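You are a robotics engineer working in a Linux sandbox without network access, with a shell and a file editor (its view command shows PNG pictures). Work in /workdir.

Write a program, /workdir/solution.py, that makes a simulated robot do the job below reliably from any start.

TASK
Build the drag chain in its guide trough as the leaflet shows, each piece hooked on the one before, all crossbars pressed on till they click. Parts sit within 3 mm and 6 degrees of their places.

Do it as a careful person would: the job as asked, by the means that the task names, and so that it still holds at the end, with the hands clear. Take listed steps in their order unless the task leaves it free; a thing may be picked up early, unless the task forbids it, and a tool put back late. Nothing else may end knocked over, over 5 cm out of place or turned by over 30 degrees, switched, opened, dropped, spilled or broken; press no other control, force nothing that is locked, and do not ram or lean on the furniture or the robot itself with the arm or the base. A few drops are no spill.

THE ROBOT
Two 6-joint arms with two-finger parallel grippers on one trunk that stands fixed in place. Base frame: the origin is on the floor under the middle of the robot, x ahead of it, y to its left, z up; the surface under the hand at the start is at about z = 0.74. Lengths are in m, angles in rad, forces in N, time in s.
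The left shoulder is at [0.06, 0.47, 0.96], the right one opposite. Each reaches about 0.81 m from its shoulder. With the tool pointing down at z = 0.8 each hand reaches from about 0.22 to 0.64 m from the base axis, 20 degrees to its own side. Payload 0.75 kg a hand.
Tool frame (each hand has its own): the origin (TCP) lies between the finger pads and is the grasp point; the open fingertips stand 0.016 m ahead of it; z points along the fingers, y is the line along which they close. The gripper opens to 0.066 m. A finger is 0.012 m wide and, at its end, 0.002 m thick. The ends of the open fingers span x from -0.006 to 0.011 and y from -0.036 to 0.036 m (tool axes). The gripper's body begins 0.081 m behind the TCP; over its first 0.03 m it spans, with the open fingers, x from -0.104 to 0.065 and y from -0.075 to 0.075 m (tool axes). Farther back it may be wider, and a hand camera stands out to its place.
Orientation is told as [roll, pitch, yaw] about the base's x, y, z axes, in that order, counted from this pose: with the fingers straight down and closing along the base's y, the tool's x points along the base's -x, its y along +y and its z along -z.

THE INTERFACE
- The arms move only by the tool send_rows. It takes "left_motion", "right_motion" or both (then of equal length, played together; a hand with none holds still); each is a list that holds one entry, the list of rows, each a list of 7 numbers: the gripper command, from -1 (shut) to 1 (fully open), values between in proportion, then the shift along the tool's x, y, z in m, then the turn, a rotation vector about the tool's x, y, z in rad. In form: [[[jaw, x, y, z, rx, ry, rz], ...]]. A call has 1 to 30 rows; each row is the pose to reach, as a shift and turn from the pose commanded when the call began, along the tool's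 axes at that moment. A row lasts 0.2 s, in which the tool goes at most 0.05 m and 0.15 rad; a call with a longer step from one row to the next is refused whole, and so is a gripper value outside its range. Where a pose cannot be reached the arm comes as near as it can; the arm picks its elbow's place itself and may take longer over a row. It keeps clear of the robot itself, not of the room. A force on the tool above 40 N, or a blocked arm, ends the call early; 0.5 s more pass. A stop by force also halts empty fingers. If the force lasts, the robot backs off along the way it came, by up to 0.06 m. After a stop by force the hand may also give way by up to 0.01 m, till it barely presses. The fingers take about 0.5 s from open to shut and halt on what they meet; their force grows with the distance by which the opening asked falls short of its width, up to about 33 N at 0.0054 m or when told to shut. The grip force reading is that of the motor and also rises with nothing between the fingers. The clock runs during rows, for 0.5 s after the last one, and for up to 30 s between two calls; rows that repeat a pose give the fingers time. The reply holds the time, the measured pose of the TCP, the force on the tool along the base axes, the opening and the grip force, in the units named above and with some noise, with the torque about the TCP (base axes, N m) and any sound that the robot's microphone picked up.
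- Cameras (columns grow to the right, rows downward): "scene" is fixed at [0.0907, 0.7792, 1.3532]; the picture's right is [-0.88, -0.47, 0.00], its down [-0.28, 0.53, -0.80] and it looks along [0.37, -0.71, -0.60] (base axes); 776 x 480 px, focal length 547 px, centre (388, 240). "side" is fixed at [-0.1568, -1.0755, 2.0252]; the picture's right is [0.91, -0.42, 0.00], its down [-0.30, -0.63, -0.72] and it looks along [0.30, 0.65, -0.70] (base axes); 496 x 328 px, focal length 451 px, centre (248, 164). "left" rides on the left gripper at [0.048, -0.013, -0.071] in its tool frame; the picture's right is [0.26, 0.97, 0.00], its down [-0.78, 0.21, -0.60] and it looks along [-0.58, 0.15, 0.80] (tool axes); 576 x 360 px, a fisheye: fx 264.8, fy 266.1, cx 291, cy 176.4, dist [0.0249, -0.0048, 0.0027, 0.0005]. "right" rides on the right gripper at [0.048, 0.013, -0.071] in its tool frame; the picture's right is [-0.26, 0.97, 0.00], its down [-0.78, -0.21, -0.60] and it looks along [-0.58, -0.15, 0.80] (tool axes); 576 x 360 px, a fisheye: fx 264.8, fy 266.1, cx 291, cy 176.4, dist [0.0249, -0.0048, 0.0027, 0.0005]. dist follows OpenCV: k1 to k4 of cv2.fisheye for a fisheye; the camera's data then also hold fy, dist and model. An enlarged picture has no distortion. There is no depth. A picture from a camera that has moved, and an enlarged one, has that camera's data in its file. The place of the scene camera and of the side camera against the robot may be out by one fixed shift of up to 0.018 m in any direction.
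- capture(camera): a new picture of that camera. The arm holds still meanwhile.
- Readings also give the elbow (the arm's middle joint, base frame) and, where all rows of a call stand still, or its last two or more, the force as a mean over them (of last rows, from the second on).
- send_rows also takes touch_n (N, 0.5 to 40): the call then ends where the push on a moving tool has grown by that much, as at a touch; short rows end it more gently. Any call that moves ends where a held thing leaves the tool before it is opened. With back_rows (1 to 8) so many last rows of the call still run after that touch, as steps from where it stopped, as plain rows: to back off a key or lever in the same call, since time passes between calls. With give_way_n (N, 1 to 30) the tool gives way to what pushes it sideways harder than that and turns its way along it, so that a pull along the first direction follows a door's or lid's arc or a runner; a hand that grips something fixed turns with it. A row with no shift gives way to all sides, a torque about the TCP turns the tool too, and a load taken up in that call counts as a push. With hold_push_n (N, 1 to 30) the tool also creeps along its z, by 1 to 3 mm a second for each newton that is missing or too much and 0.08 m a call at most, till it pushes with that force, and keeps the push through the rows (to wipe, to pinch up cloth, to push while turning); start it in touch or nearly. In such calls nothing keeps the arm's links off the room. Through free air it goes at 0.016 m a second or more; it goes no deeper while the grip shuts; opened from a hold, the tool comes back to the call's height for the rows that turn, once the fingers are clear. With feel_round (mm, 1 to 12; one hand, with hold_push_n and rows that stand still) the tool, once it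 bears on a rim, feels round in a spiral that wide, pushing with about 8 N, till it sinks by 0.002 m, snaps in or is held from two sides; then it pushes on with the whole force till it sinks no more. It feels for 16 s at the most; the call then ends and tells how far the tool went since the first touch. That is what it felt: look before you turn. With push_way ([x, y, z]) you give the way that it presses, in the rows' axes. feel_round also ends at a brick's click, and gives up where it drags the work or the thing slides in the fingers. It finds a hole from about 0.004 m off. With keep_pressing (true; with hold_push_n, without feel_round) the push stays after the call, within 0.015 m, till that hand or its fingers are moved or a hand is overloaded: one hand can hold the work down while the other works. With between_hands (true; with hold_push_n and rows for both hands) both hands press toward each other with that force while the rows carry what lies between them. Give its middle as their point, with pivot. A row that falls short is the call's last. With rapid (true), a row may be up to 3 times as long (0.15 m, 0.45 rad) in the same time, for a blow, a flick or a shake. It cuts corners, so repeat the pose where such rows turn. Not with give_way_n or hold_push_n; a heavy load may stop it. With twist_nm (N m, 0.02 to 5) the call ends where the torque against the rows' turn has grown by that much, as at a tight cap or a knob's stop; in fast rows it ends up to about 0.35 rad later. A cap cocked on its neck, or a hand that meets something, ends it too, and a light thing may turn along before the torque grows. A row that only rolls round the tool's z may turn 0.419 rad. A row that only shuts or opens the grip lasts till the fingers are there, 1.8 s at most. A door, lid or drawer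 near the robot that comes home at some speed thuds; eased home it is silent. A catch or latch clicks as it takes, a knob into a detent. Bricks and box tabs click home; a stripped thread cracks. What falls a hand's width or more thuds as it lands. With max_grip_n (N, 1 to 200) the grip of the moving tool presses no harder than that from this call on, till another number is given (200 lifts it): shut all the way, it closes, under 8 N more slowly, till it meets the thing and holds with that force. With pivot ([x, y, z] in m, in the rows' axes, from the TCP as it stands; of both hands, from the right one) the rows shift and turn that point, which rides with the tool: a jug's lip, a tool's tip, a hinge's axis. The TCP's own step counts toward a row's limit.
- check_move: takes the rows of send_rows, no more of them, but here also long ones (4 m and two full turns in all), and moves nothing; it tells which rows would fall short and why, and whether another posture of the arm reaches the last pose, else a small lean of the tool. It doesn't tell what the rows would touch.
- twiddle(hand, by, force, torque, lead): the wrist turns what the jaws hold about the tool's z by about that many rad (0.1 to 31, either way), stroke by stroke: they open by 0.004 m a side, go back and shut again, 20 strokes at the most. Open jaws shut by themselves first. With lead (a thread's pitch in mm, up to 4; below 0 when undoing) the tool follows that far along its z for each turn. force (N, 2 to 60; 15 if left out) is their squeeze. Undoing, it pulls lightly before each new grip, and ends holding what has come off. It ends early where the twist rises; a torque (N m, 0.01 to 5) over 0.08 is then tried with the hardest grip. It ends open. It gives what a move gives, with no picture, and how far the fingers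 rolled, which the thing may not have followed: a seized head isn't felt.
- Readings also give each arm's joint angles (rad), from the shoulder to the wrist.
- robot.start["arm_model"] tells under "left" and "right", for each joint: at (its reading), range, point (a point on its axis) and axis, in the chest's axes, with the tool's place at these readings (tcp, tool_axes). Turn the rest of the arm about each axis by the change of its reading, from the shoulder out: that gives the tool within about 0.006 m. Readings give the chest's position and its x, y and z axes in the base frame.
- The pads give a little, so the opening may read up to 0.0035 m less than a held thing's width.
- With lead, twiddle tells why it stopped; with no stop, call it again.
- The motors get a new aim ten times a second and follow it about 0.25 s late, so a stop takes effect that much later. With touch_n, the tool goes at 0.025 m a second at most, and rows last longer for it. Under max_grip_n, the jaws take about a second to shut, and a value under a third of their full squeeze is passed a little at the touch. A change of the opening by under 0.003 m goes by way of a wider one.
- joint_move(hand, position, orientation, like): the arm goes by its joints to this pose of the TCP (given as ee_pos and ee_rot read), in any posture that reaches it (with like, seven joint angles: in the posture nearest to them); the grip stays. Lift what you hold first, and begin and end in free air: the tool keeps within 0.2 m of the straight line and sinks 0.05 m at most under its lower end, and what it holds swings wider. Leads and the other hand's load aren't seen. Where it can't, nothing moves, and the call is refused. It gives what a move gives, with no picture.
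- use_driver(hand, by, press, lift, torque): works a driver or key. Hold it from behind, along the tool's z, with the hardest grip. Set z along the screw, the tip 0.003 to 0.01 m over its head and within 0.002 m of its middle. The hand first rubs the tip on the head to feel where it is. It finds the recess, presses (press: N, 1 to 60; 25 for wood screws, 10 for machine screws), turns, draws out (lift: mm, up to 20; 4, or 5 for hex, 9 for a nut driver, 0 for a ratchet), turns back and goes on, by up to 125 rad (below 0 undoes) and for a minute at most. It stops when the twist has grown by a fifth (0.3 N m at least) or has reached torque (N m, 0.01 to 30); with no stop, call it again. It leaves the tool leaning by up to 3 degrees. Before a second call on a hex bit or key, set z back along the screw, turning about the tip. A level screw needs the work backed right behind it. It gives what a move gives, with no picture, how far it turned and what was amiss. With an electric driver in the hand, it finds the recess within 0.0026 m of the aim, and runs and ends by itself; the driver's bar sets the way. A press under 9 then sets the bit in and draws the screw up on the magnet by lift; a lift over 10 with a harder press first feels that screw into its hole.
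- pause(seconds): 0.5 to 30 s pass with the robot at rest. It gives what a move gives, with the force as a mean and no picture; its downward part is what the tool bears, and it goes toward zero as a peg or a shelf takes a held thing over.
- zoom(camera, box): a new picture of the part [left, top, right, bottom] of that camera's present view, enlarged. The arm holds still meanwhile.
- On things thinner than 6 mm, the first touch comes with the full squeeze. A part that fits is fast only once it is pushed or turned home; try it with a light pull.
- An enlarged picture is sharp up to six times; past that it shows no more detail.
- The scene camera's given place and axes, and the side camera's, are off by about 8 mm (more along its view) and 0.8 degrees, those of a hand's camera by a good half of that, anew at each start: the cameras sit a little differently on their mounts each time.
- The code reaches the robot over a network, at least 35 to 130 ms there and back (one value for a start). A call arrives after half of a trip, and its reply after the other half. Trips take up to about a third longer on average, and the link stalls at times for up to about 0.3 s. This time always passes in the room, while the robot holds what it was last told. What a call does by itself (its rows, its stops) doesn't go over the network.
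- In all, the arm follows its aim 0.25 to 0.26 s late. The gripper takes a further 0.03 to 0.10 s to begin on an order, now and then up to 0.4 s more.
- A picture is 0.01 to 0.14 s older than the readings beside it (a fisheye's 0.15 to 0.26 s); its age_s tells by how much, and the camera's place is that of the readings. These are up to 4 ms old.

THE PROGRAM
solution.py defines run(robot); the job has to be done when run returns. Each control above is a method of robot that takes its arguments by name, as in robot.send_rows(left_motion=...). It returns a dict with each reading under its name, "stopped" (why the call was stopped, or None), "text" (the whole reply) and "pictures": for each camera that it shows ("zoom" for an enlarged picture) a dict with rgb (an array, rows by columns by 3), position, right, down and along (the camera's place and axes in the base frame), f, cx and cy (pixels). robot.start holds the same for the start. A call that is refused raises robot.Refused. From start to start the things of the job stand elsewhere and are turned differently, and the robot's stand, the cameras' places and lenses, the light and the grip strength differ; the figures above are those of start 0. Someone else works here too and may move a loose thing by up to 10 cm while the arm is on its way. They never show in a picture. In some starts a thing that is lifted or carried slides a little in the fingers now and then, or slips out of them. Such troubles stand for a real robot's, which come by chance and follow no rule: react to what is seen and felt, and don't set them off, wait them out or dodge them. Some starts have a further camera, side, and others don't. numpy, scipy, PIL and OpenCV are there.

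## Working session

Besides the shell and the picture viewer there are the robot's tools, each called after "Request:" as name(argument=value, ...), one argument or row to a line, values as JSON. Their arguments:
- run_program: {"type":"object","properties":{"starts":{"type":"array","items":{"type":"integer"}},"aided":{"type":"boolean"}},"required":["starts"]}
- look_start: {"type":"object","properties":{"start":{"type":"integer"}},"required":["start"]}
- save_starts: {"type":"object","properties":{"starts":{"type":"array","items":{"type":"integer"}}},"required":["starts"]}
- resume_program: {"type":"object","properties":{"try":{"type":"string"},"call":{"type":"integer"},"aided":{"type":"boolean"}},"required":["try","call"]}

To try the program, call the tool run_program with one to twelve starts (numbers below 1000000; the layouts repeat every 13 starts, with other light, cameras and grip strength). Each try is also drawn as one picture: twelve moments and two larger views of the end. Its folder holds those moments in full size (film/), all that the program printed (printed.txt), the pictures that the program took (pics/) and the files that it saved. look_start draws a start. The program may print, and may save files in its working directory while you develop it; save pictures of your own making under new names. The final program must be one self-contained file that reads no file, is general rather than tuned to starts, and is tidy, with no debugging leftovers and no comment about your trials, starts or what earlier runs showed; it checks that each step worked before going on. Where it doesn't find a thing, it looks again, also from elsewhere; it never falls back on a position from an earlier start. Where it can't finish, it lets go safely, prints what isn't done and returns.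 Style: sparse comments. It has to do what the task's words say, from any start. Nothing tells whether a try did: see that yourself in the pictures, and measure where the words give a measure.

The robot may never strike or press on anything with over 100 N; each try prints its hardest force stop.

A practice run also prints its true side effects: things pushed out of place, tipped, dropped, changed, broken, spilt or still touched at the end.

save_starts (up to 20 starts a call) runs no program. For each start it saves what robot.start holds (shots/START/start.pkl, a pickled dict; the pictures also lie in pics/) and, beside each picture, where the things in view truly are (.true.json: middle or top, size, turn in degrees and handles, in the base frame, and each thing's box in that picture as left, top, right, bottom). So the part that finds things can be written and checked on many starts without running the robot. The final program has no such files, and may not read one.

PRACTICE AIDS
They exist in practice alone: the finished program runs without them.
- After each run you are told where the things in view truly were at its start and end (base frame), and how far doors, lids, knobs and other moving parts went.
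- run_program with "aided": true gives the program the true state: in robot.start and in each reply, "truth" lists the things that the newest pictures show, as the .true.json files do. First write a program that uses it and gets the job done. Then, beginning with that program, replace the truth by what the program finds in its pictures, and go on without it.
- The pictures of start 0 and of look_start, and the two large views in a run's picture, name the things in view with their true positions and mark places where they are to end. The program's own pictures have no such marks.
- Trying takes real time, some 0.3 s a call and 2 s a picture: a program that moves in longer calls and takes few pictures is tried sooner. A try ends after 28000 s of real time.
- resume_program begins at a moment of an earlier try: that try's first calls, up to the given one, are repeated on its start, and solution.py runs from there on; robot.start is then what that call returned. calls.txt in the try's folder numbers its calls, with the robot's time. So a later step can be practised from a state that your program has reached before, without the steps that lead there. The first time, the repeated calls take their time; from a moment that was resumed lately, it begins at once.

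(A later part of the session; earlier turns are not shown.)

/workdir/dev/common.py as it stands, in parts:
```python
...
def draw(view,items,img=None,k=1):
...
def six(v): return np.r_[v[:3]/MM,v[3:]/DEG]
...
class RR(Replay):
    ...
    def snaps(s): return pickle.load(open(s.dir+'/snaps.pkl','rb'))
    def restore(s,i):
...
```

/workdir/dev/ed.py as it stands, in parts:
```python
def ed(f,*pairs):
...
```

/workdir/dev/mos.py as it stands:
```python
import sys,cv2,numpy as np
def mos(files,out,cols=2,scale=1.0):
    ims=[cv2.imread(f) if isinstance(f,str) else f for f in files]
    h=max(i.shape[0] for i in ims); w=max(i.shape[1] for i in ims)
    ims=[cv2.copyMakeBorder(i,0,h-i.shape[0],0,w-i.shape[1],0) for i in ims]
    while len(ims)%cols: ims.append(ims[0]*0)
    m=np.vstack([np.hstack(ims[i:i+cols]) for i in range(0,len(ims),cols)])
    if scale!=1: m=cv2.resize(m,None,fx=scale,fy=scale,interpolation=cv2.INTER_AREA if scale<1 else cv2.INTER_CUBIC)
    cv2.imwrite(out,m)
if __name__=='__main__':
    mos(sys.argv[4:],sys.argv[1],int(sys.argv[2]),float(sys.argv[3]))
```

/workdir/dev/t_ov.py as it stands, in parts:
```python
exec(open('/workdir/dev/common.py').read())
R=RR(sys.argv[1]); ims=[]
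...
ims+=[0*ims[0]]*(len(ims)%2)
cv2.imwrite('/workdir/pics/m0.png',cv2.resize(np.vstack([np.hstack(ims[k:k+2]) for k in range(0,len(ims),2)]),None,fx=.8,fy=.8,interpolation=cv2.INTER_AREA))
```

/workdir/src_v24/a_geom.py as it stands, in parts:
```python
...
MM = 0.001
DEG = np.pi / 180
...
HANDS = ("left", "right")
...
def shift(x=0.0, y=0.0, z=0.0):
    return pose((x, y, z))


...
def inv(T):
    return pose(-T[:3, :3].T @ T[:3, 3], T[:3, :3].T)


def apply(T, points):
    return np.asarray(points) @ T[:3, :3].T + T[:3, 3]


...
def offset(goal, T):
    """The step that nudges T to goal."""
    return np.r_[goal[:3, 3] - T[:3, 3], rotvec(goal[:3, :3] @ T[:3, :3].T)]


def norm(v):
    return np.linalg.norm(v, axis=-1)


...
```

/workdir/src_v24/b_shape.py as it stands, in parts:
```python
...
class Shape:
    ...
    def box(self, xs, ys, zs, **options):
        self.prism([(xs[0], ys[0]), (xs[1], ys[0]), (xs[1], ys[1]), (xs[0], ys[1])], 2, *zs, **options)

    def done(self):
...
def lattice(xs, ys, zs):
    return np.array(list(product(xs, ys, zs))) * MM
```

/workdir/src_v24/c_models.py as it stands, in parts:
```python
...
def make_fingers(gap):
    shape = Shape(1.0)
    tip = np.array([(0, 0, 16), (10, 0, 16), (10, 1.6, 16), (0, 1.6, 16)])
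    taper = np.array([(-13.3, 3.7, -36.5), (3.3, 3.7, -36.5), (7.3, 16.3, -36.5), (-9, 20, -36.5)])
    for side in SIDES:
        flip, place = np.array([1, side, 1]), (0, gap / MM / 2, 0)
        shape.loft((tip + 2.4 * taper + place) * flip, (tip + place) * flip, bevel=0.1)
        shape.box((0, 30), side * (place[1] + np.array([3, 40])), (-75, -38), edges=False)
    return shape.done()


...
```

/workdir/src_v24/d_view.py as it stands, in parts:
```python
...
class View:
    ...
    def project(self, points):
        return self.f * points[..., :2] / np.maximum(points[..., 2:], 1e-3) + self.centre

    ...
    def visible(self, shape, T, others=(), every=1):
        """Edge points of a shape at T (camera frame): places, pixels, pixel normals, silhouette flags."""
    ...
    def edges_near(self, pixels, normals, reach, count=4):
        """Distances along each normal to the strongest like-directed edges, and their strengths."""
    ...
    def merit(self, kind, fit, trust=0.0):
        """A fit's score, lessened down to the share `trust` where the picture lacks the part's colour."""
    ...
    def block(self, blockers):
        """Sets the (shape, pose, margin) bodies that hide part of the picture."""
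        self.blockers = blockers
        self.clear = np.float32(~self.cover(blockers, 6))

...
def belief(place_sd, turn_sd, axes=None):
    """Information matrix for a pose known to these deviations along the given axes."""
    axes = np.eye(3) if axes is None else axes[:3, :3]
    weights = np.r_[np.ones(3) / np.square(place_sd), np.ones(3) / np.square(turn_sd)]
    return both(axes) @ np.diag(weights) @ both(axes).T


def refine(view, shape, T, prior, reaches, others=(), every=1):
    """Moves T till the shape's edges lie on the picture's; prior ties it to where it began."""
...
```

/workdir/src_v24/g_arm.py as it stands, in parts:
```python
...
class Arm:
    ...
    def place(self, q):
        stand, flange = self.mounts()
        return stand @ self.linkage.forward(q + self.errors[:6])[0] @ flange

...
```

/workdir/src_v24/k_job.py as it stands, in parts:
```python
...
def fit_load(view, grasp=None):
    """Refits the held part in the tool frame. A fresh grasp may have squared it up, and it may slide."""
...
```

```bash
cd /workdir; cat src/j_plan.py; sed -n 120,206p src/g_arm.py
```

```text
# ---------------------------------------------------------------- grasps

MAKESHIFT, LAST_RESORT = 2.0, 10.0


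class Grasp:
    """A pose T of the tool in a part's frame. Only a true grasp is good for fitting the part."""

    def __init__(self, point, width, frame, pitch, yaw, roll, cost, true=True):
        self.point, self.width, self.axis = np.array(point) * MM, width * MM, frame[:3, 1]
        self.T = (pose(self.point) @ frame @ turn(z=yaw * DEG) @ turn(x=roll * DEG) @ turn(y=pitch * DEG)
                  @ pose(rotation=TOOL_DOWN) @ pose(-FINGERTIP))
        self.opening = min(OPEN_GAP, self.width + (22 if cost < LAST_RESORT else 12) * MM)
        self.cost = cost + np.hypot(yaw, roll) / 4
        self.square = yaw == roll == 0 and cost < MAKESHIFT
        self.true = true and self.square and abs(pitch) <= 35
        self.name = f"{np.round(point)} w{width} f{np.round(rotvec(frame)/DEG)} p{pitch} y{yaw} r{roll}" #D

    @cached_property
    def fingers(self):
        finger = FINGER + (0, self.opening / 2, 0)
        return np.vstack([finger, finger * (1, -1, 1)])

    def as_held(self, grip):
        """This grasp as it really turned out."""
        held = copy(self)
        held.T = inv(grip)
        slid = apply(held.T, FINGERTIP) - self.point
        turned = norm(offset(held.T, self.T)[3:])
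        held.true = self.true and turned < 12 * DEG and norm(slid) < 12 * MM and slid[2] > -6 * MM
        return held


def grasps_at(point, width, frame=UPRIGHT, pitches=range(-180, 180, 10), skews=(0,), cost=0.0):
    return [Grasp(point, width, frame @ turn(z=spin), pitch, yaw, roll, cost)
            for spin, pitch, yaw, roll in product((0, np.pi), pitches, skews, skews)]


@cache
def grasps_for(kind):
    slight, wide, leaning = (0, -7, 7, -14, 14), (0, -15, 15, -30, 30), range(-60, 61, 10)
    if kind == "bar":
        crosswise = turn(z=np.pi / 2)
        grasps = grasps_at((0, 0, 13), 13, crosswise, range(-90, 91, 10), wide)
        grasps += grasps_at((0, 0, 18), 13, crosswise, range(140, 221, 10), wide[:3])
        for pitch in range(-180, 180, 5):
            depth = 2 if abs(pitch) < 110 else -1
            point = np.array([0, 0, 16.5]) - depth * rot((0, pitch * DEG, 0))[:, 2]
            grasps += [Grasp(point, 56, turn(z=spin), way * pitch, yaw, 0, 1.0, true=False)
                       for (spin, way), yaw in product(((0, 1), (np.pi, -1)), slight[:3])]
        for side in SIDES:
            frame = turn(y=side * np.pi / 2) @ crosswise
            grasps += grasps_at((2 * -side, 0, 16.5), 9, frame, leaning, wide, MAKESHIFT)
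        for y, (width, roll) in product((-21, 0, 21), ((13, 0), (9, np.pi / 2))):
            frame = turn(y=roll) @ crosswise
            grasps += grasps_at((0, y, 16.5), width, frame, range(-180, 180, 20), (0, -20, 20), LAST_RESORT)
        return grasps
    places = {"link": (-5, 0), "anchor": (-19, -36, 0), "end": (4, 18, 34)}[kind]
    grasps = grasps_at((places[0], 0, 10), 56, pitches=range(120, 241, 10))
    for x in places:
        grasps += grasps_at((x, 0, 17), 56, UPRIGHT, range(-180, 180, 10), slight, abs(x - places[0]) / 20)
    flank, height = {"link": (-13, 34), "anchor": (-19, 27), "end": (18, 27)}[kind]
    for side in SIDES:
        frame = turn(x=-side * np.pi / 2)
        grasps += grasps_at((flank, side * 20, height / 2), height, frame, leaning, wide, MAKESHIFT + 1)
        for x in places[1:]:
            grasps += grasps_at((x, side * 24, 18), 8, UPRIGHT, leaning, wide, MAKESHIFT + 2)
    return grasps


# ---------------------------------------------------------------- planning

NEVER = 1000.0
REGRASP_COST = 3.0
CELL = 2 * MM
SEAT_RELIEF = {"anchor": 5 * MM, "link": 20 * MM, "end": 20 * MM, "bar": 12 * MM}
# A part let go at a slant falls back on its underside, which also rights one that has tumbled.
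SLANTS = {"bar": [(15, 0), (-15, 0)]} | {
    kind: [(15, 0), (-15, 0), (0, 20), (0, -20), (42, 0), (-42, 0), (0, -back), (0, forth)]
    for kind, back, forth in (("anchor", 64, 80), ("link", 80, 80), ("end", 80, 64))}
LANE = lattice((-232, 232), (-39, 39), (48,))


class Terrain:
    """The heights of what stands on the table but for one part, if asked with the chain already built."""

    def __init__(self, bench, but=None, built=False):
        self.bench = bench
        self.to_map = shift(0.7, 0.4) @ inv(bench.board.T)
        heights = np.full((450, 700), TABLE_Z, np.float32)
        heights[:, :110] += 0.05
        heights[:, 640:] += 0.15
        things = [thing for thing in [bench.trough, *bench.those("loose", "fitted")] if thing is not but]
        hulls = [apply(thing.T, hull) for thing in things for hull in thing.shape.hulls]
        hulls += [apply(bench.board.T, BOARD.corners)] + [apply(bench.trough.T, LANE)] * built
        for hull in sorted(hulls, key=lambda hull: hull[:, 2].max()):
            outline = cv2.convexHull(np.int32(apply(self.to_map, hull)[:, :2] / CELL))
            cv2.fillConvexPoly(heights, outline, hull[:, 2].max())
        self.fine, self.coarse = (cv2.dilate(heights, cv2.getStructuringElement(cv2.MORPH_ELLIPSE, (n, n)))
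                                  for n in (3, 11))

    def room(self, points, heights):
        cells = np.int32(apply(self.to_map, points)[..., :2] / CELL).clip(0, np.array(heights.shape[::-1]) - 1)
        return (points[..., 2] - heights[cells[..., 1], cells[..., 0]]).min(-1)

    def costs(self, arm, grasps, poses):
        """How awkward it is to hold a part at each pose by each grasp."""
        tools = np.array(poses)[:, None] @ np.array([grasp.T for grasp in grasps])
        costs = np.full(tools.shape[:2], NEVER)
        p, g = np.nonzero(tools[..., 2, 2] < -0.35)
        freedom = np.minimum(arm.freedom(tools[p, g]), arm.freedom(shift(z=0.06) @ tools[p, g]) + 0.05)
        p, g, freedom = (values[freedom > 0.1] for values in (p, g, freedom))
        if len(p):
            tools = tools[p, g]
            palm, fingers = carry(tools, PALM), carry(tools, np.array([grasps[i].fingers for i in g]))
            room = np.minimum(2 * self.room(fingers, self.fine), self.room(palm, self.coarse) - 5 * MM)
            leaflet = self.bench.before_leaflet(palm).min(-1)
            costs[p, g] = ((np.arccos(-tools[:, 2, 2].clip(-1, 1)) / (30 * DEG)) ** 2 + NEVER * (room < 0)
                           + 6 * np.maximum(0.65 - freedom, 0) + 100 * np.maximum(0.28 - freedom, 0)
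                           + np.maximum(1 - room / (8 * MM), 0) + np.maximum(10 - leaflet / MM, 0) / 2)
        return costs

    def parking(self, shape, stances, limit=300):
        """Free poses on the board, most of them where both arms can reach."""
        poses = []
        spots = apply(self.bench.board.T, lattice(range(-360, 361, 15), range(-140, 116, 12), (0,)))
        for stance, yaw in product(stances, np.arange(0, 360, 30) * DEG):
            T = grounded(shape, turn(z=yaw) @ stance)
            shadow = np.unique(np.round(apply(T, shape.points) * (1, 1, 0) / (5 * MM)), axis=0) * 5 * MM
            shadows = spots[:, None] + shadow
            free = (self.room(shadows, self.coarse) > -2 * MM) & (self.bench.beyond_board(shadows).max(-1) < -4 * MM)
            poses += [pose(spot) @ T for spot in spots[free]]
        poses = np.array(poses)
        rank = (np.abs(poses[:, 1, 3]) + 0.03) ** 2 * np.random.default_rng(0).random(len(poses))
        return poses[np.argsort(rank)[:limit]]


def grounded(shape, stance):
    """A pose with this turn, the middle over the origin and the lowest point level with it."""
    T = stance @ pose(-shape.middle)
    return shift(z=-apply(T, shape.corners)[:, 2].min()) @ T


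class Move:
    def __init__(self, cost, part, arm, grasp, plan):
        self.cost, self.part, self.arm, self.grasp, self.plan = cost, part, arm, grasp, plan


class Plan:
    """Ways to get a part to its seat, by setting it down and taking it anew if need be. No seat: just aside."""

    def __init__(self, bench, arms, parts, seat=None):
        self.bench, self.arms, self.parts, self.seat = bench, arms, parts, seat
        self.kind = parts[0].kind
        self.but = parts[0] if len(parts) == 1 else None
        self.terrain = Terrain(bench, self.but, built=seat is None)

    def finish(self, arm, grasps):
        if self.seat is None:
            return np.full(len(grasps), NEVER)
        seats = [shift(z=SEAT_RELIEF[self.kind]) @ self.seat @ flip for flip in symmetries(self.kind)]
        return 1.5 * self.terrain.costs(arm, grasps, seats).min(0) + [0 if grasp.true else NEVER for grasp in grasps]

    @cached_property
    def stopovers(self):
        """Poses in which to let the part go, and the cost from each of them on."""
        shape, ground = SHAPES[self.kind], Terrain(self.bench, self.but, built=True)
        grasps = [grasp for grasp in grasps_for(self.kind) if grasp.square]
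        picking = REGRASP_COST + np.array([grasp.cost for grasp in grasps])

        def holding(poses):
            return np.stack([self.terrain.costs(arm, grasps, poses) for arm in self.arms], 1)

        poses = ground.parking(shape, STANCES[self.kind][:1 + (self.kind == "bar")])
        holds = holding(poses)
        if self.seat is None:
            onward = finish = np.array([0 if grasp.true else NEVER for grasp in grasps])
        else:
            onward = finish = np.array([self.finish(arm, grasps) for arm in self.arms])
        for _ in range(3):
            rest = (holds + picking + onward).min((1, 2))
            onward = np.minimum(finish, (holds + rest[:, None, None]).min(0))
        upright = poses[:, 2, 2] > 0.5
        spots = poses[upright] @ inv(grounded(shape, UPRIGHT))
        stops = [(poses, rest)] + [(spots @ grounded(shape, turn(x * DEG, y * DEG)),
                                    rest[upright] + (3 if np.hypot(x, y) < 30 else 12)) for x, y in SLANTS[self.kind]]
        if any(part.T[2, 2] < -0.5 for part in self.parts):
            onward = np.min([(holding(poses) + rest[:, None, None]).min(0) for poses, rest in stops], 0)
            poses = ground.parking(shape, STANCES[self.kind][-1:])
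            stops.append((poses, (holding(poses) + picking + onward).min((1, 2))))
        return [np.concatenate(column) for column in zip(*stops)]

    def onward(self, arm, grasp, bound=NEVER):
        """The cost from this hold on, and where to let go; None stands for the seat."""
        direct = self.finish(arm, [grasp])[0] if grasp.true else NEVER
        if min(direct, bound) <= REGRASP_COST:
            return direct, None
        poses, rest = self.stopovers
        total = self.terrain.costs(arm, [grasp], poses)[:, 0] + rest
        if direct < min(total.min(), NEVER):
            return direct, None
        return total.min(), poses[total.argmin()]

    def picks(self, built=False):
        grasps, options = grasps_for(self.kind), []
        for part in self.parts:
            terrain = Terrain(self.bench, part, built)
            for arm in self.arms:
                costs = terrain.costs(arm, grasps, [part.T])[0]
                options += [Move(costs[g] + grasps[g].cost + part.bad_luck(grasps[g]), part, arm, grasps[g], self)
                            for g in np.flatnonzero(costs < NEVER)]
        return sorted(options, key=lambda move: move.cost)

    def first_move(self):
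        best, least = None, NEVER
        for move in sorted(self.picks(), key=lambda move: not move.grasp.true):
            if move.cost + REGRASP_COST * (not move.grasp.true) < least:
                move.cost += self.onward(move.arm, move.grasp, least - move.cost)[0]
                if move.cost < least:
                    best, least = move, move.cost
        return best


def symmetries(kind):
    return [UPRIGHT, turn(z=np.pi)] if kind == "bar" else [UPRIGHT]


                q = path.pop(0)
                moving = np.abs(q - last) > 2e-4
                lag = np.where(moving, np.sign(q - last) * JOINT_PLAY, lag)
                last = np.where(moving, q, last)
                step = self.linkage.forward(q)[1] @ (q + lag - aims[-1])
                count = int(max(norm(step[:3]) / ROW_SHIFT, norm(step[3:]) / ROW_TURN) / 1.1) + 1
                aims += list(np.linspace(aims[-1], q + lag, count + 1)[1:])
            self.send(aims[1:])

    def line(self, goal):
        """Goes straight to a pose."""
        start = self.tool
        step = offset(goal, start)
        count = int(max(norm(step[:3]) / (15 * MM), norm(step[3:]) / ROW_TURN)) + 1
        self.follow([self.joints(nudged(start, step * (i + 1) / count)) for i in range(count)])

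    def outline(self):
        """Points of the hand and of its load, should that slide, in the tool frame."""
        if self.held is None:
            return HAND
        return np.vstack([HAND, apply(shift(z=SLIP_ROOM) @ self.grip, self.held.shape.corners)])

    def travel(self, goal):
        """Goes to a pose by the joints, over everything on the table and clear of the leaflet."""
        outline = self.outline()

        def raised(T):
            x, _, z = apply(T, outline).T
            floor = np.interp(x, (STAND_FRONT, STAND_FRONT + 0.03), (STAND_TOP + 0.01, TRAVEL_Z))
            T = shift(z=max(0.0, (floor - z).max())) @ T
            return shift(x=np.clip(self.room_ahead(apply(T, outline)).min(), -0.08, 0)) @ T

        start = self.tool
        ends = self.joints(raised(start)), self.joints(raised(goal))
        poses = [start] + [raised(self.place(q)) for q in np.linspace(*ends, 30)] + [goal]
        steps = np.array([offset(b, a) for a, b in zip(poses, poses[1:])])
        rows = np.r_[0, np.cumsum(np.maximum(norm(steps[:, :3]) / ROW_SHIFT, norm(steps[:, 3:]) / ROW_TURN))]
        ramp = np.arange(1, rows[-1] + 4)
        ramp = np.cumsum(np.minimum(np.minimum(ramp, ramp[::-1]), 3))
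        joints = self.joints(np.array(poses))
        self.follow(np.array([np.interp(ramp / ramp[-1] * rows[-1], rows, j) for j in joints.T]).T)
        if self.force[2] > 12:
            raise Mishap

    def push(self, shifts):
        """Shifts the aim by these offsets in turn, without turning it."""
        rows = [[self.jaw, *map(float, step @ self.tool[:3, :3]), 0.0, 0.0, 0.0] for step in np.array(shifts)]
        aim = self.linkage.solve(pose(shifts[-1]) @ self.linkage.forward(self.q + self.lag)[0])
        self.play_rows(rows, aim)

    def relax(self):
        """Takes back the lead that the aim has built up against whatever holds the tool, lest the tool jump."""
        self.send(np.linspace(self.q + self.lag, self.q - self.strain, 4)[[1, 2, 3, 3]])
        self.lag, self.strain = np.zeros((2, 6))

    def rise(self):
        self.push(np.outer([5, 10, 20, 30, 40, 40], UP) * MM)

    def draw_back(self):
        self.push(np.outer([4, 10, 20, 35, 50, 55, 55], -self.tool[:3, 2]) * MM)

    def set_jaw(self, gap):
        self.jaw = float(2 * min(gap / OPEN_GAP, 1) - 1)

    def squeeze(self, gap):
        self.set_jaw(gap)
        self.push(np.zeros((3, 3)))

    def miss(self, goal, point):
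        return apply(goal, point) - apply(self.tool, point)

    def steer(self, goal, point, tolerance):
        """Trims a point of the tool to its goal; the tolerance is along, across and up. Gives up at a touch."""
        across = unit(goal[:3, 1] * (1, 1, 0))
        axes = np.array([np.cross(across, UP), across, UP])
        free, self.strain = self.force, np.zeros(6)
        for _ in range(8):
            miss = axes @ self.miss(goal, point)
            off = np.abs(miss) > np.array(tolerance) * MM
            if not off.any() or self.force[2] - free[2] > 7 or norm(self.force - free) > 18:
                break
            step = (0.7 * miss + 0.3 * MM * np.sign(miss) * off) @ axes
            step *= min(1, 10 * MM / norm(step))
            self.push([step / 2, step, step])
        if off.any():
            self.relax()
        return norm(self.miss(goal, point))
```

```bash
cd /workdir; cat > dev/t_hb.py <<'E'
exec(open('/workdir/dev/common.py').read())
R=RR(sys.argv[1]); ims=[]
for c in map(int,sys.argv[2:]):
    j,v=R.restore(c); a=v.arm; back=inv(a.camera); sh=a.held.shape
    ctr=v.project(apply(back@a.grip,sh.middle)); row=[]
    for drop in (0,3,6,8,10,12):
        g=shift(z=drop*MM)@a.grip
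        prior=belief(np.array([2.5,.6,2.5])*MM,np.array([.6,.6,.8])*DEG,back)
        f=refine(v,sh,back@g,prior,(12,6,3))
        pts,px,n,rim=v.visible(sh,f.T); pl,st=v.edges_near(px,n,4); ok=(st[:,0]>4)&rim
        print(c,drop,round(f.score,2),round(v.merit('bar',f,.85),2),six(offset(a.camera@f.T,a.grip)),'swell',np.median(pl[ok,0]).round(2),rim.mean().round(2))
        im=draw(v,[(sh,f.T)],k=2); x,y=np.int32(ctr*2); y-=50; x=np.clip(x,160,im.shape[1]-160); y=np.clip(y,260,im.shape[0]-260)
        row.append(im[y-260:y+260,x-160:x+160])
    ims.append(np.hstack(row[:5]))
cv2.imwrite('/workdir/pics/m0.png',np.vstack(ims))
E
python3 dev/t_hb.py 35_3089 628 647
```

```text
628 0 0.49 0.44 [-0.18 -0.45  0.17  0.34 -0.31  0.19] swell -0.27 0.62
628 3 0.49 0.44 [-0.57 -0.82  1.94  0.18 -0.35  0.21] swell -0.21 0.62
628 6 0.53 0.48 [-1.2  -1.35  4.98 -0.42 -0.38  0.17] swell -0.13 0.62
628 8 0.53 0.48 [-1.25 -1.4   5.29 -0.47 -0.35  0.18] swell -0.11 0.62
628 10 0.54 0.49 [-1.29 -1.51  5.67 -0.36 -0.28  0.22] swell -0.04 0.61
628 12 0.54 0.49 [-1.33 -1.57  6.   -0.39 -0.23  0.24] swell 0.07 0.61
647 0 0.56 0.51 [-0.56  0.28  3.3   1.41  0.08  0.13] swell -0.12 0.67
647 3 0.56 0.51 [-0.8   0.23  3.82  1.22  0.13  0.17] swell -0.06 0.67
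647 6 0.53 0.48 [-0.69  0.22  4.45  0.87  0.14  0.18] swell 0.05 0.65
647 8 0.52 0.47 [-0.78  0.2   4.76  0.78  0.18  0.2 ] swell 0.09 0.65
647 10 0.51 0.46 [-0.95  0.16  5.11  0.68  0.22  0.24] swell 0.1 0.65
647 12 0.49 0.44 [-0.95  0.14  5.43  0.56  0.24  0.27] swell 0.17 0.64
```

View /workdir/pics/m0.png

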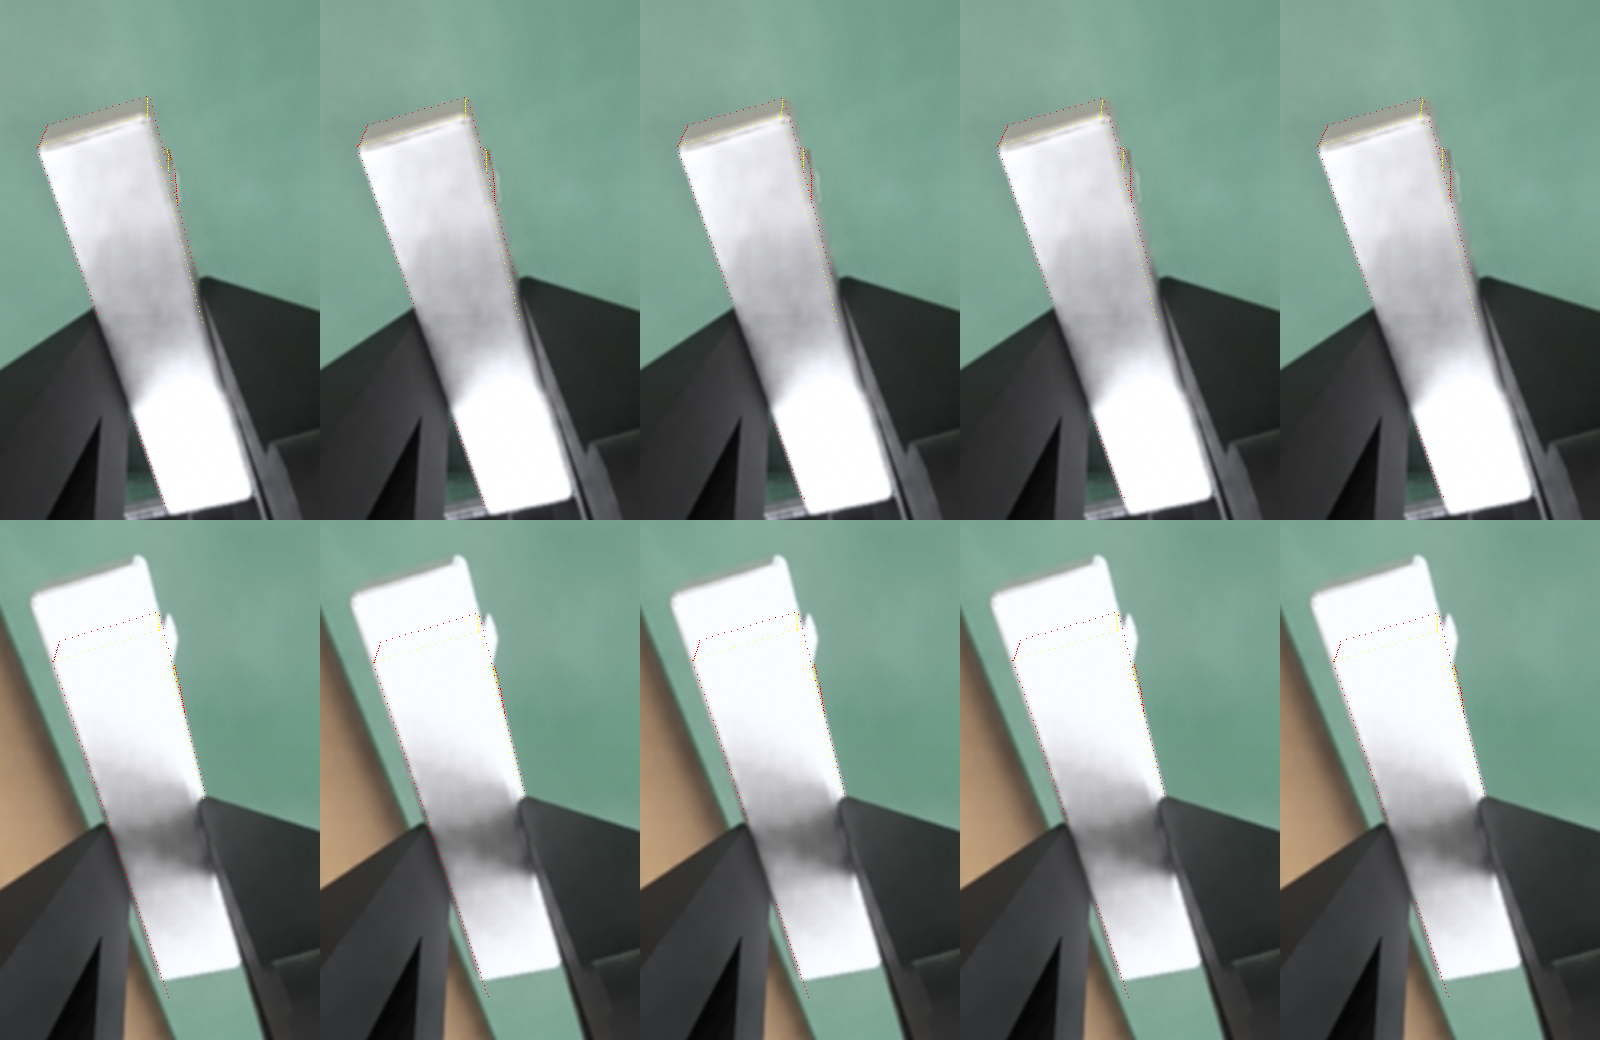

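```bash
cd /workdir; cat > dev/t_fm.py <<'E'
exec(open('/workdir/dev/common.py').read())
ims=[]
for run in sys.argv[1:]:
    R=RR(run); done=set()
    for c in sorted(R.snaps):
        S=R.snaps[c]; name=R.L[c][1]['camera']; d=S['arms'][list(HANDS).index(name)]
        if d['held'] is not None and .011<d['gap']<.014 and name not in done:
            done.add(name); j,v=R.restore(c); a=v.arm
            im=v.rgb[...,::-1].copy()
            sh,T,m=v.blockers[0]
            for h,col in zip(sh.hulls,[(0,255,255),(0,0,255)]*2):
                pts=apply(T,h)
                # clip hull at the near plane
                P=[p for p in pts if p[2]>.004]+[p+(q-p)*(.004-p[2])/(q[2]-p[2]) for p in pts for q in pts if p[2]<.004<q[2]]
                cv2.polylines(im,[cv2.convexHull(np.int32(v.project(np.array(P))))],True,col,1)
            ims.append(im[150:,60:-60])
while len(ims)%4: ims.append(0*ims[0])
cv2.imwrite('/workdir/pics/m0.png',cv2.resize(np.vstack([np.hstack(ims[k:k+4]) for k in range(0,len(ims),4)]),None,fx=.85,fy=.85,interpolation=cv2.INTER_AREA))
E
python3 dev/t_fm.py 35_3089 35_3075 26_191 26_193 26_197 26_199; cat src/h_calibrate.py | sed -n 1,113p
```

```text
# ---------------------------------------------------------------- camera mount and board

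def calibrate_camera(arm, views):
    """Finds where the camera sits from the fingers, which alone stay sharp in the mean of many views."""
    view = copy(views[0])
    view.block([])
    view.tone = np.mean([v.tone for v in views], 0)
    view.tone += 1.5 * norm(np.std([v.tone for v in views], 0))[..., None]
    fits = [fit_fingers(view, inv(arm.told_camera), reach) for reach in (35, 65, 110)]
    best = max(fits, key=lambda fit: fit.score)
    arm.camera = inv(best.T)
    for view in views:
        view.block([(make_fingers(view.gap), best.T, 0.7 * MM)])
    dbg('fingers', arm.name, round(best.score, 2)) #D
    return best.score > 0.55


def white_balance(views):
    """Gains that undo the colour cast of the camera and the light, judged by the grey fingers."""
    fingers = views[0].cover(views[0].blockers, -12)
    pixels = np.vstack([view.softened()[fingers][::10] for view in views])
    cast = np.median(pixels / pixels[:, 1:2], 0) / FINGER_TINT
    return cast.max() / cast


def fit_fingers(view, T, first_reach):
    fingers = make_fingers(view.gap)
    for reach in (first_reach, 30, 20):
        points, pixels, normals, rim = view.visible(fingers, T)
        body = apply(inv(T), points)
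        planes, misses = [], []
        for side in SIDES:
            near = rim & (body[:, 2] > 0) & (body[:, 1] * side > 0)
            tip = apply(T, FINGERTIP + (0, side * view.gap / 2, 0))
            ray = view.ray(view.project(tip) + view.slide(pixels[near], normals[near], rim[near], reach)[0])
            planes.append(np.eye(3) - np.outer(ray, ray))
            misses.append(-planes[-1] @ tip)
        T = pose(np.linalg.lstsq(np.vstack(planes), np.hstack(misses), rcond=None)[0]) @ T
    return refine(view, Fingertips(fingers), T, belief(3 * MM, 0.005), (10, 6, 4, 3))


class Fingertips:
    def __init__(self, fingers):
        self.fingers = fingers

    def outline(self, eye, every=1):
        points, out, rim = self.fingers.outline(eye, every)
        keep = rim & (points[:, 2] > -12 * MM)
        return points[keep], out[keep], rim[keep]


class Shoreline:
    """Where the green of the board ends: at its rim and at the trough."""

    def __init__(self):
        rows = []
        for low, high, z, sign in ((BOARD_LOW, BOARD_HIGH, 0, 1), (-TROUGH_HALF, TROUGH_HALF, 13 * MM, -1)):
            corners = np.array([(low[0], low[1], z), (high[0], low[1], z), (high[0], high[1], z), (low[0], high[1], z)])
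            for a, b in zip(corners, np.roll(corners, -1, 0)):
                out = sign * unit(np.cross(b - a, UP))
                rows += [[*p, *out, *unit(b - a)] for p in np.linspace(a, b, int(norm(b - a) / (5 * MM)))[1:-1]]
        self.points, self.out, self.tangents = np.split(np.array(rows), 3, 1)

    def outline(self, eye, every=1):
        out = unit(np.cross(self.tangents, eye - self.points))
        return self.points, out * np.sign(dot(out, self.out))[:, None], np.ones(len(out), bool)


class GreenView(View):
    """A view whose only edges lead from green to something else."""

    def __init__(self, view):
        self.__dict__.update(view.__dict__)

    def edges_near(self, pixels, normals, reach, count=2):
        run = max(4, reach // 2)
        steps = np.arange(-reach - run - 1, reach + run + 2)
        sums = np.cumsum(self.sample(self.green, pixels[:, None] + steps[:, None] * normals[:, None]), 1)
        drop = (2 * sums[:, run:-run] - sums[:, :-2 * run] - sums[:, 2 * run:]) / run
        return crests(20 * drop, steps[run + 1:-run - 1] + 0.5, drop[:, 1:-1] > 0.6, count)


SHORELINE = Shoreline()


def plan_view(views, grid, layer):
    """The sum of a layer of the pictures at these points, and how many pictures show each."""
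    total, count = np.zeros((2, *grid.shape[:2]), np.float32)
    for view in views:
        pixels = view.project(apply(inv(view.pose), grid))
        seen = view.inside(pixels) * view.sample(view.clear, pixels)
        total += seen * view.sample(np.float32(layer(view)), pixels)
        count += seen
    return total, count


def rough_kit_pose(views):
    """Lays the green of all views on a plan of the table and matches the board against it."""
    grid = np.dstack(np.meshgrid(np.arange(-0.2, 1.1, 0.01), np.arange(-0.9, 0.9, 0.01), [BOARD_Z], indexing="ij"))
    total, count = plan_view(views, grid, lambda view: 2 * view.green - 1)
    half = 42
    patch = grid[:2 * half + 1, :2 * half + 1] - grid[half, half]
    matches = []
    for yaw in np.arange(0, 360, 2) * DEG:
        local = apply(turn(z=-yaw), patch)[..., :2]
        beyond = np.maximum(BOARD_LOW - local, local - BOARD_HIGH).max(-1)
        pattern = np.where(beyond < 0, 1 - 3 * (np.abs(local) < TROUGH_HALF).all(-1), -1.0 * (beyond < 0.03))
        match = cv2.matchTemplate(total / (count + 0.5), np.float32(pattern), cv2.TM_CCORR)
        i, j = np.unravel_index(match.argmax(), match.shape)
        matches.append((match[i, j] / np.abs(pattern).sum(), pose(grid[i + half, j + half]) @ turn(z=yaw)))
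    return max(matches, key=first)
```

View /workdir/pics/m0.png

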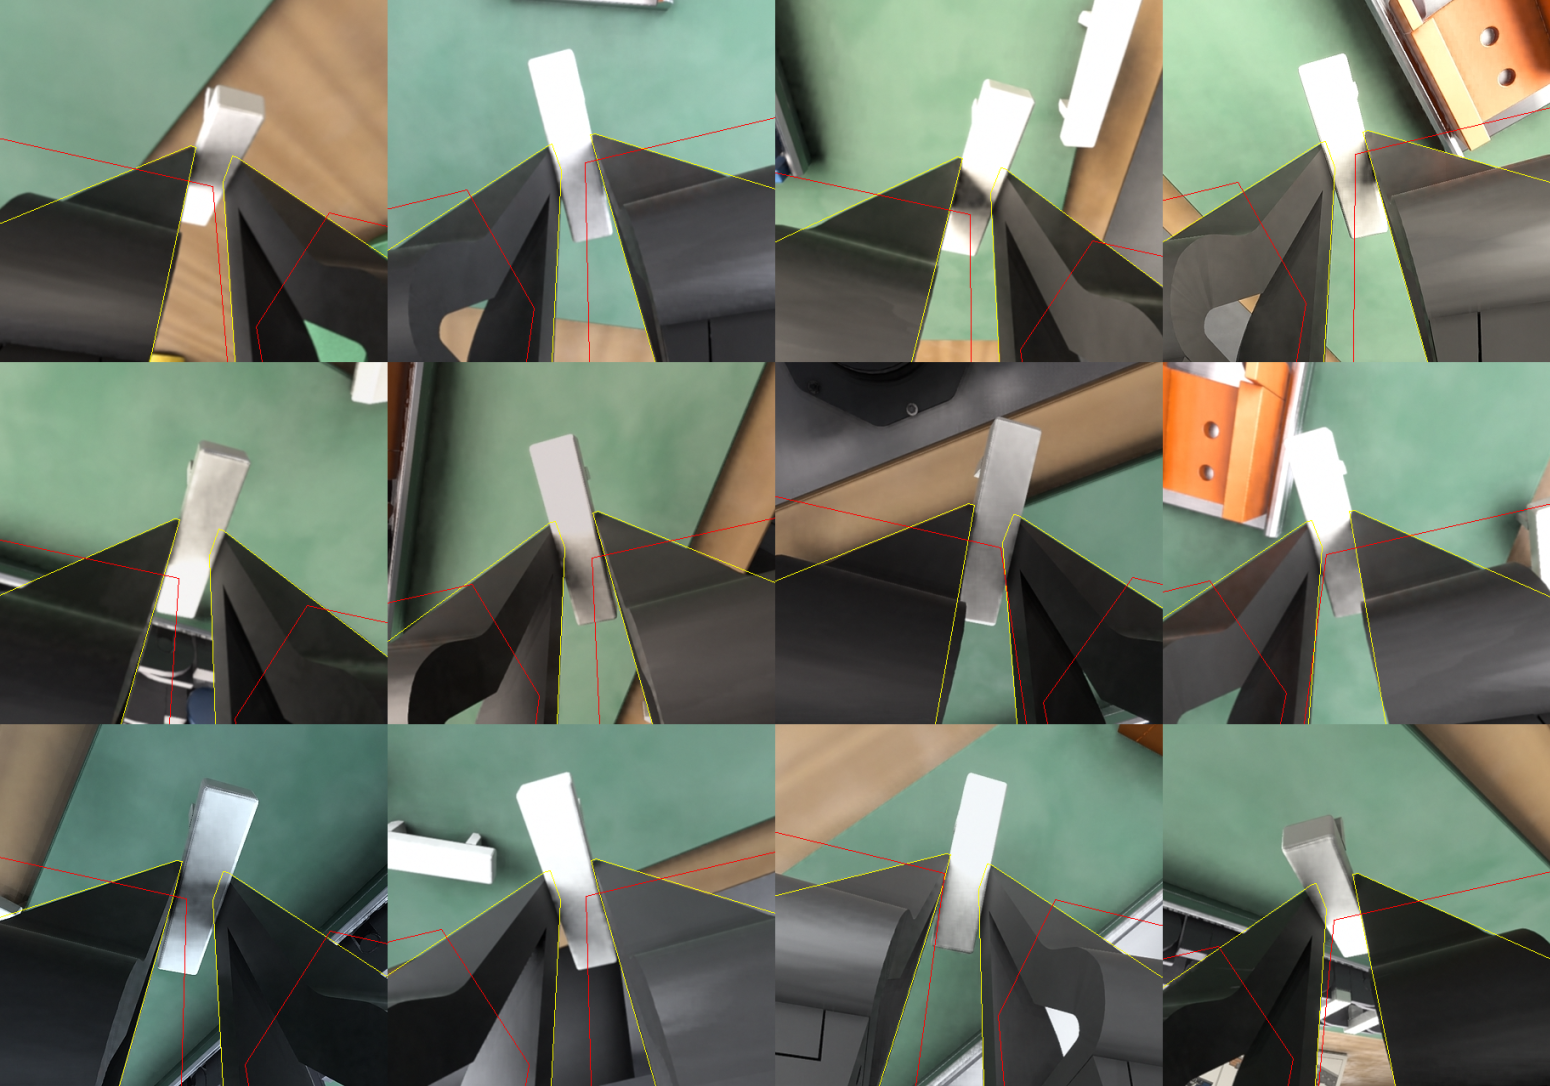

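```bash
cd /workdir; cat > dev/t_fm.py <<'E'
exec(open('/workdir/dev/common.py').read())
ims=[]
def outl(v,im,pts,col):
    P=[p for p in pts if p[2]>.004]+[p+(q-p)*(.004-p[2])/(q[2]-p[2]) for p in pts for q in pts if p[2]<.004<q[2]]
    cv2.polylines(im,[cv2.convexHull(np.int32(v.project(np.array(P))))],True,col,1)
for run,name in [a.split(':') for a in sys.argv[1:]]:
    R=RR(run)
    for lo,hi in ((.011,.014),(.03,.04),(.05,.058),(.06,.07)):
      for c in sorted(R.snaps):
        S=R.snaps[c]; d=S['arms'][list(HANDS).index(name)]
        if R.L[c][1]['camera']==name and lo<d['gap']<hi:
            j,v=R.restore(c); a=v.arm
            im=np.uint8(255*(v.rgb[...,::-1]/255.)**.6)
            im=np.ascontiguousarray(im)
            sh,T,m=v.blockers[0]
            for h,col in zip(sh.hulls,[(0,255,255),(0,0,255)]*2): outl(v,im,apply(T,h),col)
            for s in (1,-1): outl(v,im,apply(T,lattice((0,22),s*(a.gap/MM/2+np.array([6,40])),(-75,-40))),(255,0,0))
            ims.append(im[150:]); break
cv2.imwrite('/workdir/pics/m0.png',cv2.resize(np.vstack([np.hstack(ims[k:k+4]) for k in range(0,len(ims),4)]),None,fx=.68,fy=.68,interpolation=cv2.INTER_AREA))
E
python3 dev/t_fm.py 35_3089:left 26_193:left 26_193:right 26_199:left
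```

```text
(no output)
```

View /workdir/pics/m0.png

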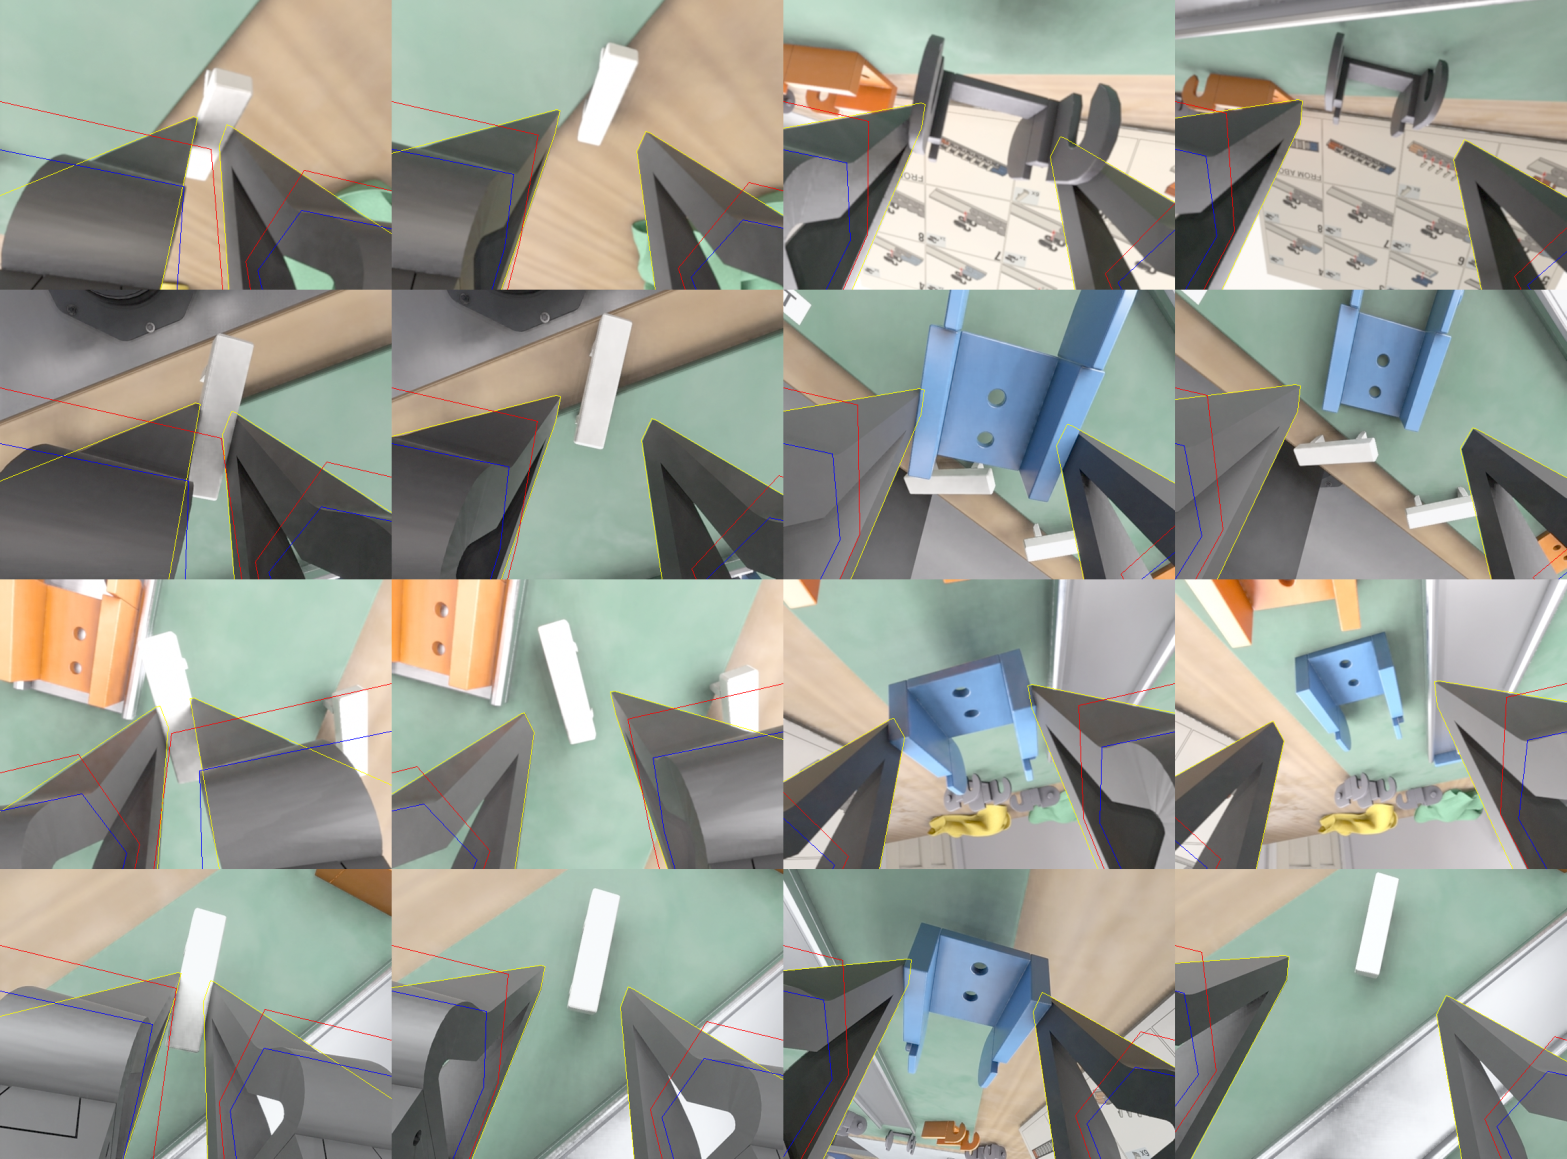

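```bash
cd /workdir; cat > dev/t_hb2.py <<'E'
exec(open('/workdir/dev/common.py').read())
import types
out={}
log=[]
def dbg(*a): log.append(a)
rng=np.random.default_rng(1)
for run in sys.argv[2:]:
    R=RR(run); prev={}
    for c in sorted(R.snaps):
        S=R.snaps[c]; name=R.L[c][1]['camera']; d=S['arms'][list(HANDS).index(name)]
        fresh=prev.get(name) is None; prev[name]=d['held']
        if d['held'] is not None and .011<d['gap']<.014:
            j,v=R.restore(c); a=v.arm; g0=a.grip; bl=v.blockers
            res=[]
            for dx,dz in ((0,0),)+((-6,-5),(6,-3),(-5,0),(0,-6))*fresh:
                a.grip=shift(dx*MM,0,dz*MM)@g0; v.block(bl); log.clear()
                fit_load(v,types.SimpleNamespace(axis=np.array([1.,0,0])) if fresh else None)
                res.append((log[-1][1],len(log)>1,six(offset(a.grip@shift(z=12*MM),g0@shift(z=12*MM)))))
            out[run,c]=fresh,res
pickle.dump(out,open(f'/tmp/hb_{sys.argv[1]}.pkl','wb'))
E
cat > dev/t_hb3.py <<'E'
import pickle,sys,numpy as np
np.set_printoptions(precision=2,suppress=True,linewidth=170)
for t in sys.argv[1:]:
    o=pickle.load(open(f'/tmp/hb_{t}.pkl','rb'))
    for fr in (True,False):
        r=[v[1][0] for v in o.values() if v[0]==fr]; m=np.array([x[0] for x in r]); d=np.array([x[2] for x in r])
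        print(t,'fresh' if fr else 'later',len(r),'merit',np.percentile(m,[2,10,50]),'tried slid',sum(x[1] for x in r),'med',np.median(d,0),'p90',np.percentile(abs(d),90,0))
    print('  big:',[(k[0],k[1],v[1][0][0],*np.int32(v[1][0][2][[0,2,4]]).tolist()) for k,v in o.items() if abs(v[1][0][2][4])>4 or np.linalg.norm(v[1][0][2][:3])>4].__repr__().replace('np.float64','').replace("'",'').replace(' ',''))
    e=np.array([[x[2]-v[1][0][2] for x in v[1][1:]] for v in o.values() if v[0]])
    print('  recovered (x<1.5mm, pitch<6)',((abs(e[...,0])<1.5)&(abs(e[...,4])<6)).mean(0),'x<3',(abs(e[...,0])<3).mean(0))
E
RUNS="35_3089 35_3075 35_3065 35_3086 35_3091 35_604211 26_191 26_193 26_194 26_195 26_197 26_199"; echo $RUNS > /tmp/runs; nproc
time python3 dev/t_hb2.py old $RUNS
python3 - <<'E'
exec(open('/workdir/dev/ed.py').read())
ed('c_models.py','shape.box((0, 30), side * (place[1] + np.array([3, 40])), (-75, -38), edges=False)','shape.box((0, 23), side * (place[1] + np.array([7, 40])), (-75, -40), edges=False)')
E
python3 dev/t_hb2.py box $RUNS; python3 dev/t_hb3.py old box
```

```text
2
old fresh 90 merit [0.48 0.51 0.6 ] tried slid 35 med [ 0.73  0.03 -0.45 -0.07 -0.07 -0.17] p90 [1.86 0.45 2.58 4.34 2.51 1.2 ]
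old later 177 merit [0.47 0.54 0.62] tried slid 32 med [ 0.1   0.   -0.17 -0.1   0.06 -0.  ] p90 [1.24 0.47 2.24 0.75 0.51 0.62]
  big: [(35_3089,445,(0.61),1,-4,-10),(35_3089,628,(0.68),-2,-2,-13),(35_3089,647,(0.55),-2,-1,-8),(35_3089,653,(0.55),3,9,19),(35_3075,375,(0.62),0,-3,-9),(35_3065,400,(0.66),0,-2,-9),(35_3065,425,(0.72),-1,0,-13),(35_3065,673,(0.76),5,2,4),(35_3065,750,(0.61),0,3,0),(35_604211,386,(0.66),0,-5,-11),(35_604211,525,(0.73),0,-3,-5),(26_191,606,(0.67),2,-3,-14),(26_191,628,(0.58),3,7,0),(26_197,550,(0.63),0,0,7),(26_197,608,(0.73),0,-1,-15),(26_197,659,(0.63),5,-4,18),(26_197,688,(0.7),0,-1,-7)]
  recovered (x<1.5mm, pitch<6) [0.31 0.72 0.52 0.83] x<3 [0.64 0.93 0.71 0.94]
box fresh 90 merit [0.49 0.53 0.59] tried slid 23 med [ 0.8   0.04 -0.32 -0.14 -0.07 -0.15] p90 [1.91 0.4  1.76 1.69 0.93 1.21]
box later 177 merit [0.47 0.54 0.62] tried slid 35 med [ 0.03  0.    0.06 -0.04  0.21 -0.05] p90 [1.27 0.42 2.17 0.79 0.86 0.74]
  big: [(35_3089,448,(0.56),-1,5,14),(35_3089,630,(0.63),1,0,18),(35_3089,647,(0.53),4,7,-5),(35_3089,651,(0.47),3,9,18),(35_3089,653,(0.55),6,7,12),(35_3075,378,(0.71),1,3,8),(35_3065,398,(0.54),-1,0,-9),(35_3065,400,(0.64),0,-2,-9),(35_3065,425,(0.64),-1,1,-11),(35_3065,673,(0.76),5,2,4),(35_3065,750,(0.61),0,3,0),(35_604211,525,(0.68),1,-1,4),(26_191,610,(0.59),-2,1,8),(26_191,628,(0.6),3,6,0),(26_197,611,(0.67),0,0,18),(26_197,629,(0.53),3,4,-3),(26_197,631,(0.58),4,0,0),(26_197,659,(0.65),5,-4,18)]
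  recovered (x<1.5mm, pitch<6) [0.49 0.84 0.7  0.87] x<3 [0.74 0.94 0.9  0.97]
real	1m52.363s
user	1m50.240s
sys	0m0.921s
```

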